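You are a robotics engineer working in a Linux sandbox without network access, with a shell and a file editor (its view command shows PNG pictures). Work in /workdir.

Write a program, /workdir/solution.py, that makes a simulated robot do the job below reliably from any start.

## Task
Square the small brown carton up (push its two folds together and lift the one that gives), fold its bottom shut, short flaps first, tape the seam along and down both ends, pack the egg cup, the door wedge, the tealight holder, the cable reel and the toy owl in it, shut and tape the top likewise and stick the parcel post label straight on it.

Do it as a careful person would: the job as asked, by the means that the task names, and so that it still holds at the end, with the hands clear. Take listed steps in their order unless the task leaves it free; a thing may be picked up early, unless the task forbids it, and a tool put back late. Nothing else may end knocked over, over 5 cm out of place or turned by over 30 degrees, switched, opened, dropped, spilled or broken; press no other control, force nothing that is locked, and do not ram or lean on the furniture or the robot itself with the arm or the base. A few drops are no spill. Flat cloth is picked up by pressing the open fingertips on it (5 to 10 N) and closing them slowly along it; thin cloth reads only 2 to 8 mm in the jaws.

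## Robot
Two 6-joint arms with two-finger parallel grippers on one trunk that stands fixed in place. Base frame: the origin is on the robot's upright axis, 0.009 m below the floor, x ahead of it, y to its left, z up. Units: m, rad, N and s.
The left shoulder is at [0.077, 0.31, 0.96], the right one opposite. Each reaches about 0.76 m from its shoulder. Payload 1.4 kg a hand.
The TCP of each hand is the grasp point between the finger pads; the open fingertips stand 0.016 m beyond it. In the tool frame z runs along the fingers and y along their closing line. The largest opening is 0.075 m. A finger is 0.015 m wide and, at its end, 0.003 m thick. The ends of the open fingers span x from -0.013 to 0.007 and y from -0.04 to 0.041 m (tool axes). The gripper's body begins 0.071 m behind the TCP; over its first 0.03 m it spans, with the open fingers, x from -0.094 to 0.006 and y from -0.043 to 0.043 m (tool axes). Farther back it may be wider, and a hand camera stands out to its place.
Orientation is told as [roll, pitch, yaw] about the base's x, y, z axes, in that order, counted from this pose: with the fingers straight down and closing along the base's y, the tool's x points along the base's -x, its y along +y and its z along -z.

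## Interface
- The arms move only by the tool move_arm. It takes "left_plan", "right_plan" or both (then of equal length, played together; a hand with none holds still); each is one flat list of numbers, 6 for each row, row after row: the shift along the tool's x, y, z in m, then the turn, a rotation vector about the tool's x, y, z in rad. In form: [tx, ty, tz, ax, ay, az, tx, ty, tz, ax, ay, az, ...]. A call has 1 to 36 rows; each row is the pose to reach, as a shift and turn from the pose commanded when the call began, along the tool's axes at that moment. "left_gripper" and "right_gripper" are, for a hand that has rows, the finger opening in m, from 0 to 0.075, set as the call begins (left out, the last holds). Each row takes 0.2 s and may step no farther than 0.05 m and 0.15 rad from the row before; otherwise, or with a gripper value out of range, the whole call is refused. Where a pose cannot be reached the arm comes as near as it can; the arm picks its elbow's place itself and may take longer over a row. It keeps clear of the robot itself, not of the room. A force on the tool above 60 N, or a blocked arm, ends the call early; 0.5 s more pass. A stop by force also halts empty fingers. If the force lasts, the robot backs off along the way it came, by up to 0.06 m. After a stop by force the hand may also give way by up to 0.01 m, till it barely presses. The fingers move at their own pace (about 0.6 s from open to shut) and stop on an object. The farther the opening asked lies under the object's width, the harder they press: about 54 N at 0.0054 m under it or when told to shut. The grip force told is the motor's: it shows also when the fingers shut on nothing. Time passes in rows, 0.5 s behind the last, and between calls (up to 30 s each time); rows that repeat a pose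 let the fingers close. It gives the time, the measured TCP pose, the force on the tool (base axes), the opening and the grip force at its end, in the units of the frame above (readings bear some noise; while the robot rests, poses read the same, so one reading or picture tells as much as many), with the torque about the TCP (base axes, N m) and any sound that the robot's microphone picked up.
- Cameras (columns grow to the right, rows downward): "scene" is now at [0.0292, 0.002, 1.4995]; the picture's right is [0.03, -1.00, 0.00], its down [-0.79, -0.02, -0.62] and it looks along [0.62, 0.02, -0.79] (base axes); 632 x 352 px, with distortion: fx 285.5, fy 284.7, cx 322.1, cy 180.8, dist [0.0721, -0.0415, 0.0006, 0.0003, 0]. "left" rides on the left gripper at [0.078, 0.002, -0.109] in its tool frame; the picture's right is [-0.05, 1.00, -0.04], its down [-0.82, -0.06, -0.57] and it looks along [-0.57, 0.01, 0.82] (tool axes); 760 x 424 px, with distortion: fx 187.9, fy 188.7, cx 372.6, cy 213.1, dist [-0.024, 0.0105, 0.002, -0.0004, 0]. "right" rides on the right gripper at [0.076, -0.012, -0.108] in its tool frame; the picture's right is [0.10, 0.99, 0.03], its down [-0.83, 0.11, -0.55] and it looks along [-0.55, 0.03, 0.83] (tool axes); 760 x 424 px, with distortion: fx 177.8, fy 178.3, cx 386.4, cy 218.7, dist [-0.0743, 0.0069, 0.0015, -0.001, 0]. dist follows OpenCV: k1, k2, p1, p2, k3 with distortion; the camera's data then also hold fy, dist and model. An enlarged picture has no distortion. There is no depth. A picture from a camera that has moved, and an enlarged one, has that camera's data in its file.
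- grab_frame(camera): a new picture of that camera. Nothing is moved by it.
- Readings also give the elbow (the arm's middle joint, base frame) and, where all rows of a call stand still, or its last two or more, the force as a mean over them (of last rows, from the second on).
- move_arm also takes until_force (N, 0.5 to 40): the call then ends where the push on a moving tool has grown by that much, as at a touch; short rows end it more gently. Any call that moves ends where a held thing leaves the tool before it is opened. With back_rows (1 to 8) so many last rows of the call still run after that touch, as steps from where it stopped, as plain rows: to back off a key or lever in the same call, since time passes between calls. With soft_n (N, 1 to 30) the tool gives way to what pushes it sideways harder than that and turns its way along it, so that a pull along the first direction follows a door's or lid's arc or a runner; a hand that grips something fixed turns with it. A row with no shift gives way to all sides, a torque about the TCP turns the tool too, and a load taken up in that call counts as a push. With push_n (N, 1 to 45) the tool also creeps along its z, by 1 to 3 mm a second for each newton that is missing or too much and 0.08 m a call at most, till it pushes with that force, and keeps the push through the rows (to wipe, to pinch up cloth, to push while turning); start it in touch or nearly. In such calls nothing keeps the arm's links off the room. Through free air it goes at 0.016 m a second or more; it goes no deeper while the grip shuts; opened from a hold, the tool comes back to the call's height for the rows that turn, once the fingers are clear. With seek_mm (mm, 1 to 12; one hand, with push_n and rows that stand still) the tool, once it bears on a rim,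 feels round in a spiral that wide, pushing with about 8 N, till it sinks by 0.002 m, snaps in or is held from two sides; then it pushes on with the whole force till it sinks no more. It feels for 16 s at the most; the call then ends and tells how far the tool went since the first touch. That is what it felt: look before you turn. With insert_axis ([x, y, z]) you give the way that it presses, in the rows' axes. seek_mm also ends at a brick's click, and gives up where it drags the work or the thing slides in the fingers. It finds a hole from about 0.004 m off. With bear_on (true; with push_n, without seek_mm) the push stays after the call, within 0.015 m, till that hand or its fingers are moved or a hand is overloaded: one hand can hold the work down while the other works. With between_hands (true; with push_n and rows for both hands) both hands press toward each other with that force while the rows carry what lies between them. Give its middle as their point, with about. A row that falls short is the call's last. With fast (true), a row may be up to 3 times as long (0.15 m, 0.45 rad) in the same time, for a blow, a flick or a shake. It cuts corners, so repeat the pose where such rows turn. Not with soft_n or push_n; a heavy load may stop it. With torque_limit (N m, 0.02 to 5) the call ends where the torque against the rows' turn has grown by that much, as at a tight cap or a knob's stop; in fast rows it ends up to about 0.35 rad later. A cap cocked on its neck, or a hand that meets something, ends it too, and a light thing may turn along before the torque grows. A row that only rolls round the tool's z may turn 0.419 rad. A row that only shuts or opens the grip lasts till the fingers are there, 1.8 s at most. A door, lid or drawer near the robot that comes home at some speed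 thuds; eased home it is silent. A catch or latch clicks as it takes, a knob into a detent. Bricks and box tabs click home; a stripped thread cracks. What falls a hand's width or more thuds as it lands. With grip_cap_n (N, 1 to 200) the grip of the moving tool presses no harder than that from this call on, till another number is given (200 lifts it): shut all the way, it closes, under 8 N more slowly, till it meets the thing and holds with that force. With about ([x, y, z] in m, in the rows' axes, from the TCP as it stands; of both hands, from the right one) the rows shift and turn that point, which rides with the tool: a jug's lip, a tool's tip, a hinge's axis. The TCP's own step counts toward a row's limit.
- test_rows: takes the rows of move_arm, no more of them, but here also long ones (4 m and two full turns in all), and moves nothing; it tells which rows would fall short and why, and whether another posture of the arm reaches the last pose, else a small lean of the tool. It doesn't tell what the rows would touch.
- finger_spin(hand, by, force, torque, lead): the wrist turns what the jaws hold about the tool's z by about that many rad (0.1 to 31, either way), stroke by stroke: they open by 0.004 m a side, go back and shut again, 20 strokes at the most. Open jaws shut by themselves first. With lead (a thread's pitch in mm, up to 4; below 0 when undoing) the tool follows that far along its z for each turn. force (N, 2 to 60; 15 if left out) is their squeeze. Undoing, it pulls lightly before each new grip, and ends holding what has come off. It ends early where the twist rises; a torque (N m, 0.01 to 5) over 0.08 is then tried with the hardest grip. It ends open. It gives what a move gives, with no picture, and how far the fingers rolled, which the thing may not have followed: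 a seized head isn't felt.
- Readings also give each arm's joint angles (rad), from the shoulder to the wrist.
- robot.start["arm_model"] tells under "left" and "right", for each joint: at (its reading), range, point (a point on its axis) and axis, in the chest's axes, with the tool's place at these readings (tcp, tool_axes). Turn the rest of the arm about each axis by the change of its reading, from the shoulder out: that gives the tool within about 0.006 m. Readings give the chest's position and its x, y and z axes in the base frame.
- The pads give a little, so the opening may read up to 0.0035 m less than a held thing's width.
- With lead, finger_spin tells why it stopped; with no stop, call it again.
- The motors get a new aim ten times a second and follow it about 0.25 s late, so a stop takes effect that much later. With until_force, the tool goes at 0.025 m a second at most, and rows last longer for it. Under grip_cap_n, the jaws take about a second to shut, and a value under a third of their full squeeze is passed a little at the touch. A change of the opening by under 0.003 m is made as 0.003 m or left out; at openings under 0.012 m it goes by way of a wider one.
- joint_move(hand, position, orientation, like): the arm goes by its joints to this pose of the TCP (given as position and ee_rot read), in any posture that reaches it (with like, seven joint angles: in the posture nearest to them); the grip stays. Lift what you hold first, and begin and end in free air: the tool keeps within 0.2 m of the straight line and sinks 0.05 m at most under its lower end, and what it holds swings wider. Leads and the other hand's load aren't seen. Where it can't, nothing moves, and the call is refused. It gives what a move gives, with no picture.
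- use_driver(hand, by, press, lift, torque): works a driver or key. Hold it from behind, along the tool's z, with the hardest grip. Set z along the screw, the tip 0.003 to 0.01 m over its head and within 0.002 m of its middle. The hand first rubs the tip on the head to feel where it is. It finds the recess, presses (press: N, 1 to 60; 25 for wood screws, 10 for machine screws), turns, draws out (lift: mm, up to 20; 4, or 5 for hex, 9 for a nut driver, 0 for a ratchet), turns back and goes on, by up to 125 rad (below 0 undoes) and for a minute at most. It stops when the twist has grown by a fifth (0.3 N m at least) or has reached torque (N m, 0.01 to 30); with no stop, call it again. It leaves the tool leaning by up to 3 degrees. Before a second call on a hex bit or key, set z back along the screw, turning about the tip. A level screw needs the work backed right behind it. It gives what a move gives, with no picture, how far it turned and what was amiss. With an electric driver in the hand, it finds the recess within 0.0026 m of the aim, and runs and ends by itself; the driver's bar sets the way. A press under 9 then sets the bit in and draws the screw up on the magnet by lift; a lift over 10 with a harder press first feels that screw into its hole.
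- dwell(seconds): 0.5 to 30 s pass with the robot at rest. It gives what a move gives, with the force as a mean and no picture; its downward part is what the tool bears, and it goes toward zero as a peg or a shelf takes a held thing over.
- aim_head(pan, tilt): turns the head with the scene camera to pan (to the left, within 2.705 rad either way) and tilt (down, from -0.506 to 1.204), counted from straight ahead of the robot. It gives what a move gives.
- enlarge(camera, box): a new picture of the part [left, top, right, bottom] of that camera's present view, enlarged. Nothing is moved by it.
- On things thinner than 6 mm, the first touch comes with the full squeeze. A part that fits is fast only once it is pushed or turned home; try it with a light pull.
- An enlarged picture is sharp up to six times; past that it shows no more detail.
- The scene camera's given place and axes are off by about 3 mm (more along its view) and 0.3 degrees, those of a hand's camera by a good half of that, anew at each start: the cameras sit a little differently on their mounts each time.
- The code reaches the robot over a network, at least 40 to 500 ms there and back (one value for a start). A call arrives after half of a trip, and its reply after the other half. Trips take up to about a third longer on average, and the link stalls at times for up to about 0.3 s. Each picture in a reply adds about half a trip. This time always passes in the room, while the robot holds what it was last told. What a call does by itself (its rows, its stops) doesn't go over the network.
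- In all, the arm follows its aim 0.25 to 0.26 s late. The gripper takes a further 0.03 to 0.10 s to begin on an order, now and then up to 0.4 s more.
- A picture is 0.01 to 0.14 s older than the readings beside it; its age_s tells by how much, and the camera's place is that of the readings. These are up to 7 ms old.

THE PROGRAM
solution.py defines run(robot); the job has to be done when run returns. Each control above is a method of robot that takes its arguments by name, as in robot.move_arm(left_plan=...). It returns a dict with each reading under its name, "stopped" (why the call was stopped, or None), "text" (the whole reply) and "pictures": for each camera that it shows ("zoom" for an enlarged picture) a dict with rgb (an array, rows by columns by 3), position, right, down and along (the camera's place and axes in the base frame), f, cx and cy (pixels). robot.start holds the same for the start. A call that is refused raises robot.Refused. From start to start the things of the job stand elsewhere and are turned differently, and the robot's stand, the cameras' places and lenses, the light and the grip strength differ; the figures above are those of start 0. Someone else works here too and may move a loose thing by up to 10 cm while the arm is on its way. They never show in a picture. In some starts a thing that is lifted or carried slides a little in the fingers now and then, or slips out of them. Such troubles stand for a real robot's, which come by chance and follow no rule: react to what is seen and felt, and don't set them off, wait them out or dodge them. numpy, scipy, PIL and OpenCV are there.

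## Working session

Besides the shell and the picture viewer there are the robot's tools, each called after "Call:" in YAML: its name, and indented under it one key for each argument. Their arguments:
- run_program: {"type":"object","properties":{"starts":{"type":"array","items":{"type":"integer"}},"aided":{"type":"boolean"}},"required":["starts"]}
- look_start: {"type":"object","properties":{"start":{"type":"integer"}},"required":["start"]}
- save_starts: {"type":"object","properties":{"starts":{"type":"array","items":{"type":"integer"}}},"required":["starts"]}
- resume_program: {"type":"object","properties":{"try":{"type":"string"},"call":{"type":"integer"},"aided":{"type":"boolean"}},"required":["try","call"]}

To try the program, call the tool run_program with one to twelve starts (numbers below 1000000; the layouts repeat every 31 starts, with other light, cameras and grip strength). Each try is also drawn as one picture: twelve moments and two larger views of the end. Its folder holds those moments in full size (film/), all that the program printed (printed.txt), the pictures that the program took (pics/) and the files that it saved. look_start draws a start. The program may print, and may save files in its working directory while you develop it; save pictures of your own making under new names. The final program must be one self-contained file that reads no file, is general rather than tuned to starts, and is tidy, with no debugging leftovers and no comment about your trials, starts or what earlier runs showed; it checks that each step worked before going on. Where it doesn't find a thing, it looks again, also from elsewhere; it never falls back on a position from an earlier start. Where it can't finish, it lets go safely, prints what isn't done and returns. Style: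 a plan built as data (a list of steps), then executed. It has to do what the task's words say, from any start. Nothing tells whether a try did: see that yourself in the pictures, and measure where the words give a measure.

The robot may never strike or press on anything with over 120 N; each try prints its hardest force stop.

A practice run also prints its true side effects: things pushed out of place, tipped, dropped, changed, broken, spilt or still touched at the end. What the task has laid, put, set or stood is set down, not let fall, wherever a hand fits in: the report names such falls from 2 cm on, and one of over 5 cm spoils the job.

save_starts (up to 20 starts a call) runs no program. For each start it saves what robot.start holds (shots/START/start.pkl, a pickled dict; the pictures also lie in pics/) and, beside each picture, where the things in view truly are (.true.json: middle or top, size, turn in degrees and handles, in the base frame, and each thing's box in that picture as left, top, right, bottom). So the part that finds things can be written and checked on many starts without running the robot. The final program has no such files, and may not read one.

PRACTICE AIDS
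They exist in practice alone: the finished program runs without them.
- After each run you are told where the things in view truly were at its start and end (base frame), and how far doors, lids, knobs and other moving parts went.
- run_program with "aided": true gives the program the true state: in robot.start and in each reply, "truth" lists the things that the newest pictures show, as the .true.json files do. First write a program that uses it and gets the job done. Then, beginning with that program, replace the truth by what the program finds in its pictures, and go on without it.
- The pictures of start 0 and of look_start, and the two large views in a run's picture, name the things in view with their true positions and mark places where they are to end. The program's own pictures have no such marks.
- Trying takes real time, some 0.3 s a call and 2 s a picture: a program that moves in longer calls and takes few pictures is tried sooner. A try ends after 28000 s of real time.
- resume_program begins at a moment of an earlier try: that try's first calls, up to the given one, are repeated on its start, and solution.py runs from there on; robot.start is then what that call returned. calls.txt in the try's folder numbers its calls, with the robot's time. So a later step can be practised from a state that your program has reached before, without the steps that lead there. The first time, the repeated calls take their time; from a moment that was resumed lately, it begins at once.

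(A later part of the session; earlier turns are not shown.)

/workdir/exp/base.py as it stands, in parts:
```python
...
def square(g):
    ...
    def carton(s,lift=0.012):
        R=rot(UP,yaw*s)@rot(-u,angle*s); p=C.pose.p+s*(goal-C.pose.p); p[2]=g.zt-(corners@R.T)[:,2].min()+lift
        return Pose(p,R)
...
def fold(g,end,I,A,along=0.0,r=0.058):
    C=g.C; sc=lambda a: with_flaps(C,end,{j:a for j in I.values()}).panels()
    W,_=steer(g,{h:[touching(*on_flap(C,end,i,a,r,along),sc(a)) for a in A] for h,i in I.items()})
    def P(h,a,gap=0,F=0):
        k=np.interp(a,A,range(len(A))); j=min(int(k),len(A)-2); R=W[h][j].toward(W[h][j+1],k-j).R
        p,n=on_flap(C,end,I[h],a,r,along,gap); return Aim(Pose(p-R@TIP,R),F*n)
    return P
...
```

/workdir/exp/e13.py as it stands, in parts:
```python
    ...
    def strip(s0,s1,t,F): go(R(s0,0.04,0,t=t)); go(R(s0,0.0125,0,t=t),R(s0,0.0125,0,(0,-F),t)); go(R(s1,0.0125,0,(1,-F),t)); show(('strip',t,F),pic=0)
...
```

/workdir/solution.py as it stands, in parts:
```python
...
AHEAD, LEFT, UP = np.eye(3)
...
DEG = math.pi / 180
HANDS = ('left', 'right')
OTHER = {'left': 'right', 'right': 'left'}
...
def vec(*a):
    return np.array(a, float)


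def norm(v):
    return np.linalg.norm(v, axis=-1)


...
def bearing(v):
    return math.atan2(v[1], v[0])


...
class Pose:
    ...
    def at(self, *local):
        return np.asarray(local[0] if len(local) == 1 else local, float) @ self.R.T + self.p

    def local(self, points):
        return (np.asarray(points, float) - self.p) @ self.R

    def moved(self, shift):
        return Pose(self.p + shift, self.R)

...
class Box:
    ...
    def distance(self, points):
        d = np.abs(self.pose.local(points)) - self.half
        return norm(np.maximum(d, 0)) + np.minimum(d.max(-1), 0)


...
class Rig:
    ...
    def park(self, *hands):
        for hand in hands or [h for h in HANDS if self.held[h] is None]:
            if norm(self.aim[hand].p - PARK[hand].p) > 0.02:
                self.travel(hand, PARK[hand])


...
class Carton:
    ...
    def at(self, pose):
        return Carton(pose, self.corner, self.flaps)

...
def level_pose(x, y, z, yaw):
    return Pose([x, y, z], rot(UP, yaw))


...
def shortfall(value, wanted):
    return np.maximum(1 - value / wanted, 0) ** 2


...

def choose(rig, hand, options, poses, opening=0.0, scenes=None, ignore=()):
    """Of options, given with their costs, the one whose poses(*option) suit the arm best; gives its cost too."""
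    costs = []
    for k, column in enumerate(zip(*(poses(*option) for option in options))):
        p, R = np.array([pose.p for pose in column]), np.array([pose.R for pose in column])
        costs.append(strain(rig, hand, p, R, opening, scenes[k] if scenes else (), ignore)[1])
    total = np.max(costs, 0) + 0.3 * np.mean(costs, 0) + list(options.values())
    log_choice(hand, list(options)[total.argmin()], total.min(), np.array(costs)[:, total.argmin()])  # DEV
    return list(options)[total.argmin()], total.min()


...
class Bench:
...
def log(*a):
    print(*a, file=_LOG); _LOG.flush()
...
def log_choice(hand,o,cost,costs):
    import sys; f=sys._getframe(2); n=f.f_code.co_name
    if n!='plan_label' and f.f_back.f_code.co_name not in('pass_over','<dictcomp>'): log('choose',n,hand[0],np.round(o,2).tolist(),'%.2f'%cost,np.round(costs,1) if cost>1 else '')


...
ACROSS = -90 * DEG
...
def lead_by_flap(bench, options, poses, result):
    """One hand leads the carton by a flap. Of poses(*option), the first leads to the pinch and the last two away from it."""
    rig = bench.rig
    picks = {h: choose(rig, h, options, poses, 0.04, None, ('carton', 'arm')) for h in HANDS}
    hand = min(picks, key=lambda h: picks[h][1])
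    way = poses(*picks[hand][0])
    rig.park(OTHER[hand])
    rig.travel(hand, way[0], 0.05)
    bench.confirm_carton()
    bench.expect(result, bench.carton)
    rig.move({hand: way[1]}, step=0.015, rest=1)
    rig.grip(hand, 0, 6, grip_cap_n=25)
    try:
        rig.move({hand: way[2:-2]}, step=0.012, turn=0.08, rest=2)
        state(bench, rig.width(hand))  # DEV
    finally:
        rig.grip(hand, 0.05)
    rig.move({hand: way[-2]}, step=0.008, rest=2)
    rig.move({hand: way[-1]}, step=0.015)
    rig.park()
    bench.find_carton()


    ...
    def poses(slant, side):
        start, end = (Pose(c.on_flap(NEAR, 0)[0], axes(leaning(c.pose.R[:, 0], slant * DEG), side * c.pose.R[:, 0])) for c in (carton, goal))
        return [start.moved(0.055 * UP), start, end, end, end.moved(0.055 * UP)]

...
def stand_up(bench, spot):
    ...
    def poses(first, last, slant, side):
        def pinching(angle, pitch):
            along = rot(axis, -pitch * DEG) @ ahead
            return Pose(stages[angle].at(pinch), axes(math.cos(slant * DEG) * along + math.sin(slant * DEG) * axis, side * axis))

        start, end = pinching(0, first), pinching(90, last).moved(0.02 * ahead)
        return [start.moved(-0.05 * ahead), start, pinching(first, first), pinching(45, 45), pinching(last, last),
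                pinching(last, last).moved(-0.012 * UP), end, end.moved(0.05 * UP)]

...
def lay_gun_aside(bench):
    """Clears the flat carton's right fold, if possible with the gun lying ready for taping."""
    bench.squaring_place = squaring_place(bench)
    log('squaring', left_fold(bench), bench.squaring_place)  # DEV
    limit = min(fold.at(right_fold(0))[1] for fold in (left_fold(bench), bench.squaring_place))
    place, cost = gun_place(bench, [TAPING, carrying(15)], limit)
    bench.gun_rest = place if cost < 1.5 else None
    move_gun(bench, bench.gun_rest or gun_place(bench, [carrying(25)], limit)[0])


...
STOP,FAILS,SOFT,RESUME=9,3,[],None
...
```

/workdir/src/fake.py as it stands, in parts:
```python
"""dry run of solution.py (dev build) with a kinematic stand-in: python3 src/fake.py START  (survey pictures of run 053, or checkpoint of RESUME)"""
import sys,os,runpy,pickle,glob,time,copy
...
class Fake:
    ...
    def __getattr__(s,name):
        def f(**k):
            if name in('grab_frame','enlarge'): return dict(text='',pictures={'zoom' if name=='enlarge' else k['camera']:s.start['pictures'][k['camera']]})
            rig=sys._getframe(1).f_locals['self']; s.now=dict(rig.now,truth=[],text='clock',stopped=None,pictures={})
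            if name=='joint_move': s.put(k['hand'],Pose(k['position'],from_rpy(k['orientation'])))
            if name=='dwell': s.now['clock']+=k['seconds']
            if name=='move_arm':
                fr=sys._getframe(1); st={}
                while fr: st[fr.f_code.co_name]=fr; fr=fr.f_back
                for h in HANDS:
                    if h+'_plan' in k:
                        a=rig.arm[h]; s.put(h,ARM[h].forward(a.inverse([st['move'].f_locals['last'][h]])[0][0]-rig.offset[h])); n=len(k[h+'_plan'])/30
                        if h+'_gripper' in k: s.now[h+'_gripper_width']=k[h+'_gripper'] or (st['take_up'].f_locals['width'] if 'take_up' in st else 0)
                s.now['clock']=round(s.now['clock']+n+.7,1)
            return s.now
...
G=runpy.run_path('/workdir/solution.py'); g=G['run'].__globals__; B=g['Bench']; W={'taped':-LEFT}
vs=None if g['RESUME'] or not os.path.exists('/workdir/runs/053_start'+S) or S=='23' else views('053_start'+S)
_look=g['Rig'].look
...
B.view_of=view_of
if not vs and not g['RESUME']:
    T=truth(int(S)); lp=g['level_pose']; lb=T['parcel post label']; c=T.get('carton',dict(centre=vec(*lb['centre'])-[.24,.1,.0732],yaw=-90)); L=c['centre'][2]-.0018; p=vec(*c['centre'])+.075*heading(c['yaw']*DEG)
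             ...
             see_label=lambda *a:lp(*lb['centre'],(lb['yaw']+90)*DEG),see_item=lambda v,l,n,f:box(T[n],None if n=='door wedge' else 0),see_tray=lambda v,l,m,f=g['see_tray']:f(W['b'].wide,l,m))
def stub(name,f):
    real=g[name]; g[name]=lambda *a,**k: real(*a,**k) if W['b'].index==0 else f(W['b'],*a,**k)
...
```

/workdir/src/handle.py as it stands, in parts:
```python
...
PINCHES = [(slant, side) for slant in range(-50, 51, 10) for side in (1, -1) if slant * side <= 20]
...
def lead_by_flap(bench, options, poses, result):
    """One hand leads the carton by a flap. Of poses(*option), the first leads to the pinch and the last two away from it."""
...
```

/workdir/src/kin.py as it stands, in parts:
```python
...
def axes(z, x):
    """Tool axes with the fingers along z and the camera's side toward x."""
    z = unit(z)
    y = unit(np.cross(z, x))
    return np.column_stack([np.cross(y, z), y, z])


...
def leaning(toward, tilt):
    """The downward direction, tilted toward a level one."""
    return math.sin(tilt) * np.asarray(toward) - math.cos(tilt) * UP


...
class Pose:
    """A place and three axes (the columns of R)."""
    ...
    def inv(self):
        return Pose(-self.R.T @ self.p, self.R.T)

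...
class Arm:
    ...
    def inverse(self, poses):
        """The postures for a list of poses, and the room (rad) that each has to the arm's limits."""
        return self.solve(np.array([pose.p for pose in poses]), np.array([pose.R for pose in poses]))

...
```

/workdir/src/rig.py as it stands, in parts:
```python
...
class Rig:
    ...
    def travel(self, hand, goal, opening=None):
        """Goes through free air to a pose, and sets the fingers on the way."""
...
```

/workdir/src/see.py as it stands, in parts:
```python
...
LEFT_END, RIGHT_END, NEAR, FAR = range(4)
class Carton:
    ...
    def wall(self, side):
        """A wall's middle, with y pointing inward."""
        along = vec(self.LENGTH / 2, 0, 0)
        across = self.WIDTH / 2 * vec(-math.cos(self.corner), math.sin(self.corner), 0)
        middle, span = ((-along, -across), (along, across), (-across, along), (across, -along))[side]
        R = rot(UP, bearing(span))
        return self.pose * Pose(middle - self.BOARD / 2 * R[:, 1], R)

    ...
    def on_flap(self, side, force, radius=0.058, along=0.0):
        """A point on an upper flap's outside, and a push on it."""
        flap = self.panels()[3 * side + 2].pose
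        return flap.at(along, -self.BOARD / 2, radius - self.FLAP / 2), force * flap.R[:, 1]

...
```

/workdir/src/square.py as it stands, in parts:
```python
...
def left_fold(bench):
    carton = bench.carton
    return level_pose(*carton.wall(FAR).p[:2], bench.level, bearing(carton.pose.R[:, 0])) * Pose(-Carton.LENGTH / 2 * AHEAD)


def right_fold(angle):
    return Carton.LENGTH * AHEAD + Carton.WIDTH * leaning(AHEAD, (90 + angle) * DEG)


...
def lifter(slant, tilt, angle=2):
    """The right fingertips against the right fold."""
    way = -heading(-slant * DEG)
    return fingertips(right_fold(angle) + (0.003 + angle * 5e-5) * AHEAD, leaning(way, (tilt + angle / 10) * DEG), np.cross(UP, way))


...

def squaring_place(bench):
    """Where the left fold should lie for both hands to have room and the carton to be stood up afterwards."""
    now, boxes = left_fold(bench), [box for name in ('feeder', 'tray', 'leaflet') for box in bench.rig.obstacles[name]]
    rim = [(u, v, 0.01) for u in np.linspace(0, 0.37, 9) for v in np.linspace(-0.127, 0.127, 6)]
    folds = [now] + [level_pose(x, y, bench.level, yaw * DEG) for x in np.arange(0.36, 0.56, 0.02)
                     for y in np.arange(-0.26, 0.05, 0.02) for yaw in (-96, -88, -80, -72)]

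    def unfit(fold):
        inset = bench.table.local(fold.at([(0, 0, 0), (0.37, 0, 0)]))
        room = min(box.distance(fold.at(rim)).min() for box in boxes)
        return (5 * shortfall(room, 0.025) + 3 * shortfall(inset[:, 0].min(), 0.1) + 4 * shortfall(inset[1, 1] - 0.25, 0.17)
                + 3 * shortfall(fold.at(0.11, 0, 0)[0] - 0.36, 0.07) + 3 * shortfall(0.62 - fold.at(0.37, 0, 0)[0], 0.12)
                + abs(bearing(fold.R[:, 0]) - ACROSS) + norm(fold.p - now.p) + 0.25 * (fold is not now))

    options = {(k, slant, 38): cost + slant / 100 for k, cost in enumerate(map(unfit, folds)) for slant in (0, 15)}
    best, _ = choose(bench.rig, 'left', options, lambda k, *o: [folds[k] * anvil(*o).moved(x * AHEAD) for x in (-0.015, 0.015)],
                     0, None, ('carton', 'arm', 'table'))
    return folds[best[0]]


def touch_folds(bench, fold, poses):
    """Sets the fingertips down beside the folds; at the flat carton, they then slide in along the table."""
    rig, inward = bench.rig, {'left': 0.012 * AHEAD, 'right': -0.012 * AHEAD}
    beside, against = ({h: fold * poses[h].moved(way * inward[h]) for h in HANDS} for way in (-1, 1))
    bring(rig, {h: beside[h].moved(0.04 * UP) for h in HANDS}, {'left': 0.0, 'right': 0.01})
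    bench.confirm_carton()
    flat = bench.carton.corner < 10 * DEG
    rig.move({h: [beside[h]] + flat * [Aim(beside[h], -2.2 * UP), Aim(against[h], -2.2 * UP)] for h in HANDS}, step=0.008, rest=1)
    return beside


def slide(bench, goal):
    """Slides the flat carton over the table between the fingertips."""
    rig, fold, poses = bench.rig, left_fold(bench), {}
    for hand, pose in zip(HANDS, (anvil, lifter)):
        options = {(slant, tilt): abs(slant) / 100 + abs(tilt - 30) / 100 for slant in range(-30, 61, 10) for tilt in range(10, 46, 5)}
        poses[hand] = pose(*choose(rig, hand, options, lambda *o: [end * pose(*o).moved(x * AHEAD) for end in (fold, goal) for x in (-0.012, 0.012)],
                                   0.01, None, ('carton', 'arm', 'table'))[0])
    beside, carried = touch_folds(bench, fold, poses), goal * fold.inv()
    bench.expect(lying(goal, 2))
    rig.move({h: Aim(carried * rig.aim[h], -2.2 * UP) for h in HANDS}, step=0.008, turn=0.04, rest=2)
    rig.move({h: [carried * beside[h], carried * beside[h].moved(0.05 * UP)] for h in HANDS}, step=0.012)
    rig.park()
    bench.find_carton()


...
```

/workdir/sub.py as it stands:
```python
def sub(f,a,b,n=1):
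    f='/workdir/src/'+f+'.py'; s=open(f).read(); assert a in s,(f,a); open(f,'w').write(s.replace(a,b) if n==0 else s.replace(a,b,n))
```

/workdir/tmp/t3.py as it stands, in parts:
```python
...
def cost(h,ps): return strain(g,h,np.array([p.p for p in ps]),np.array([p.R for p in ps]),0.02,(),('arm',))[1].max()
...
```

```bash
cd /workdir && python3 - <<'E'
from sub import sub
sub('touch','''def choose(rig, hand, options, poses, opening=0.0, scenes=None, ignore=()):
    """Of options, given with their costs, the one whose poses(*option) suit the arm best; gives its cost too."""
''','''def rate(rig, hand, options, poses, opening=0.0, scenes=None, ignore=()):
    """The options' own costs, with how ill poses(*option) suit the arm added to them."""
''')
sub('touch','''    total = np.max(costs, 0) + 0.3 * np.mean(costs, 0) + list(options.values())
    log_choice(hand, list(options)[total.argmin()], total.min(), np.array(costs)[:, total.argmin()])  # DEV
''','''    rig.costs = np.array(costs)  # DEV
    return np.max(costs, 0) + 0.3 * np.mean(costs, 0) + list(options.values())


def choose(rig, hand, options, *rating):
    """The best rated of the options, and its cost."""
    total = rate(rig, hand, options, *rating)
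    log_choice(hand, list(options)[total.argmin()], total.min(), rig.costs[:, total.argmin()])  # DEV
''')
s=open('src/square.py').read()
a=s.index('def squaring_place'); b=s.index('def touch_folds')
s=s[:a]+'''def squaring_place(bench):
    """Where the left fold should lie for both hands to have room and the carton to be stood up afterwards."""
    now, boxes = left_fold(bench), [box for name in ('feeder', 'tray', 'leaflet') for box in bench.rig.obstacles[name]]
    sheet = [(u, v, 0.01) for u in np.linspace(0, 0.37, 9) for v in np.linspace(-0.127, 0.127, 6)]
    folds = [now] + [level_pose(x, y, bench.level, yaw * DEG) for x in np.arange(0.35, 0.55, 0.015)
                     for y in np.arange(-0.26, 0.07, 0.015) for yaw in (-104, -97, -90, -83, -76)]

    def unfit(fold):
        inset = bench.table.local(fold.at([(0, 0, 0), right_fold(0)]))
        room = min(box.distance(fold.at(sheet)).min() for box in boxes)
        return (8 * shortfall(room, 0.02) + 3 * shortfall(inset[:, 0].min(), 0.1) + 4 * shortfall(inset[1, 1] - 0.25, 0.17)
                + 3 * shortfall(fold.at(0.11, 0, 0)[0] - 0.36, 0.08) + abs(bearing(fold.R[:, 0]) - ACROSS)
                + norm(fold.p - now.p) + 0.25 * (fold is not now))

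    costs = vec(*map(unfit, folds))
    for hand, pose, slants in zip(HANDS, (anvil, lifter), ((0, 18), (10, 35))):
        costs += rate(bench.rig, hand, {(fold, slant): slant / 100 for fold in folds for slant in slants},
                      lambda fold, slant: [fold * pose(slant, 36).moved(x * AHEAD) for x in (-0.015, 0.015)],
                      0, None, ('carton', 'arm', 'table', 'tape gun')).reshape(-1, 2).min(1)
    log('squaring', now, folds[costs.argmin()], '%.2f' % costs.min())  # DEV
    return folds[costs.argmin()]


'''+s[b:]
s=s.replace("(0.003 + angle * 5e-5) * AHEAD","(0.003 + 0.005 * abs(way[1]) + angle * 3e-5) * AHEAD")
s=s.replace("for slant in range(-30, 61, 10) for tilt in range(10, 46, 5)","for slant in range(-30, 91, 10) for tilt in range(10, 46, 5)")
open('src/square.py','w').write(s)
sub('tape',"    log('squaring', left_fold(bench), bench.squaring_place)  # DEV\n","")
sub('handle',"start.moved(-0.05 * ahead), start","start.moved(-0.047 * ahead + first * 5e-4 * (ahead + UP)), start")
sub('dev',"if n!='plan_label' and","if n=='lead_by_flap' and hand=='left': return\n    if n!='plan_label' and")
sub('handle',"    way = poses(*picks[hand][0])\n    rig.park(OTHER","    way = poses(*picks[hand][0])\n    log('lead', hand, '%.2f' % picks[hand][1])  # DEV\n    rig.park(OTHER")
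s=open('src/fake.py').read()
s=s.replace("            rig=sys._getframe(1)","            if name=='aim_head' and k['pan']>2: return\n            rig=sys._getframe(1)")
s=s.replace("vs=None if g['RESUME']","""cks=sorted(f for f in glob.glob('/workdir/runs/*/ck_1?.pkl') if int(f.split('/')[3][:3])>=54 and int(f.split('start')[1].split('/')[0])%31==int(S)%31)
if cks and not g['RESUME']: g['RESUME']=(cks[-1].split('/')[3],int(cks[-1].split('ck_')[1][:-4]))
vs=None if g['RESUME']""")
a=s.index("if not vs and not g['RESUME']:"); b=s.index("def stub(")
s=s[:a]+"if not vs and not g['RESUME']: print(S,'no data'); sys.exit()\n"+s[b:]
open('src/fake.py','w').write(s)
open('dry','w').write('''#!/bin/bash
# [LIM=steer limit CL=choice limit] dry [starts]: kinematic dry runs of solution.py; lists costly choices and failures
export OMP_NUM_THREADS=1 OPENBLAS_NUM_THREADS=1
S=${@:-$(seq 0 30)}
echo $S | tr ' ' '\\n' | xargs -P2 -I{} sh -c 'rm -f /workdir/tmp/fake{}/log.txt; python3 /workdir/src/fake.py {} 2>&1 | tail -4 | cut -c1-150 > /workdir/tmp/dry{}.txt'
python3 - $S <<'P'
import sys,re,os
for s in sys.argv[1:]:
    last=open(f'tmp/dry{s}.txt').read().strip().split('\\n')[-1]; out=[]; step=''
    if 'no data' in last: continue
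    for l in open(f'tmp/fake{s}/log.txt'):
        l=re.sub(r'np.float64|\\| -?180.0 -?0.0','',l.strip()); l=re.sub(r'(\\.\\d\\d)\\d+',r'\\1',l); l=re.sub(r' +',' ',l)
        m=re.match(r'choose (?!grip_for).*?\\] ([\\d.]+)|squaring.* ([\\d.]+)$|label plan \\(+([\\d.]+)',l)
        if l.startswith('====='): step=' '.join(l.split()[1:5])
        elif m and float(m.group(m.lastindex))>float(os.environ.get('CL',1.5)): out.append(l.replace('choose ',''))
        elif l.startswith('steer') and float(l.split()[1])>float(os.environ.get('LIM',20)) or re.search('^XXXXX|Error|^SOFT',l): out.append(step+': '+l)
    print(last.split(' sim')[0] if not out and ' sim' in last else last,*[chr(10)+'  '+o[:150] for o in list(dict.fromkeys(out))[:6]])
P
''')
E
./mk STOP=9 FAILS=2 && time ./dry
```

```text
0 sim 569 s, cpu 18 s 
  gun_place r [0.5, -0.56, -98.0] 6.59 [0.4 0.4 0.4 1. ] 
  slide l [50, 20] 2.73 [1.9 0.8 0. 0. ] 
  gun_place r [0.5, -0.54, -90.0] 2.59 [1.1 1.1 0.1 0.5]
2
6
7
8
9 sim 586 s, cpu 35 s 
  squaring [0.35 -0.17 0.74 102.5] [0.41 -0.21 0.74 83.0] 2.22 
  square_up r [60, 35] 2.74 [1.9 0. 0. ] 
  lead_by_flap r [25, 70, 20, 1] 2.41 [1.8 0.7 0. 0. 0. 0. 0. 0.1] 
  lead_by_flap r [-10, 1] 1060.18 [ 1.1 0. 0.1 0.1 1000. ] 
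  fold the long bottom: XXXXX the right arm finds no free way call 149 
  fold the long bottom: XXXXX the right arm finds no free way call 168
10
13
14 sim 521 s, cpu 16 s 
  lead_by_flap r [25, 70, 20, 1] 1.60 [1. 0.4 0. 0. 0. 0. 0. 0.1]
15
18
19 sim 540 s, cpu 16 s 
  slide l [70, 30] 2.55 [1.6 0.7 0.1 0.3]
20
23
24
26
30
real	2m36.763s
user	4m58.985s
sys	0m10.009s
```

```bash
cd /workdir && python3 - <<'E'
from sub import sub
sub('handle','''    def poses(slant, side):
        start, end = (Pose(c.on_flap(NEAR, 0)[0], axes(leaning(c.pose.R[:, 0], slant * DEG), side * c.pose.R[:, 0])) for c in (carton, goal))
        return [start.moved(0.055 * UP), start, end, end, end.moved(0.055 * UP)]

    lead_by_flap(bench, {(slant, side): abs(slant) / 100 for slant, side in PINCHES}, poses, goal)
''','''    def poses(flap, slant, side):
        along = carton.wall(flap).R[:, 0]
        start = Pose(carton.on_flap(flap, 0)[0], axes(leaning(along, slant * DEG), side * along))
        end = goal.pose * carton.pose.inv() * start
        return [start.moved(0.055 * UP), start, end, end, end.moved(0.055 * UP)]

    lead_by_flap(bench, {(flap, slant, side): abs(slant) / 100 + 5 * abs(carton.flaps[1, flap])
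                         for flap in range(4) for slant, side in PINCHES}, poses, goal)
''')
sub('handle','''    """Takes the hands to these poses, one after the other; a hand that is in the way makes room first."""
    for hand, goal in goals.items():
        opening = openings[hand] if openings else 0.0
        q = rig.arm[hand].inverse([goal])[0]
        first = len(goals) == 2 and hand == next(iter(goals))
        if first and rig.room(hand, q, opening)[0] < min(0.03, rig.room(hand, q, opening, ['arm'])[0]):
            rig.park(OTHER[hand])
        rig.travel(hand, goal, opening)
''','''    """Takes the hands to these poses, one after the other; a hand that is in the way makes room and comes second."""
    def go(hand):
        rig.travel(hand, goals[hand], openings[hand] if openings else 0.0)

    first, *second = goals
    q = rig.arm[first].inverse([goals[first]])[0]
    if second and rig.room(first, q)[0] < min(0.03, rig.room(first, q, None, ['arm'])[0]):
        rig.park(*second)
    go(first)
    for hand in second:
        try:
            go(hand)
        except Failed:
            rig.park(first)
            go(hand)
            go(first)
''')
E
./mk FAILS=3 "SOFT=has not stuck,not to be seen in the carton" && ./dry 9 6
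```

```text
9 sim 1916 s, cpu 60 s 
  squaring [0.35 -0.17 0.74 102.5] [0.41 -0.21 0.74 83.0] 2.22 
  square_up r [60, 35] 2.74 [1.9 0. 0. ] 
  lead_by_flap r [25, 70, 20, 1] 2.41 [1.8 0.7 0. 0. 0. 0. 0. 0.1] 
  label plan ((4.85), 'right', (1, -20), 36, (32, 180, -1, 0))
6
```

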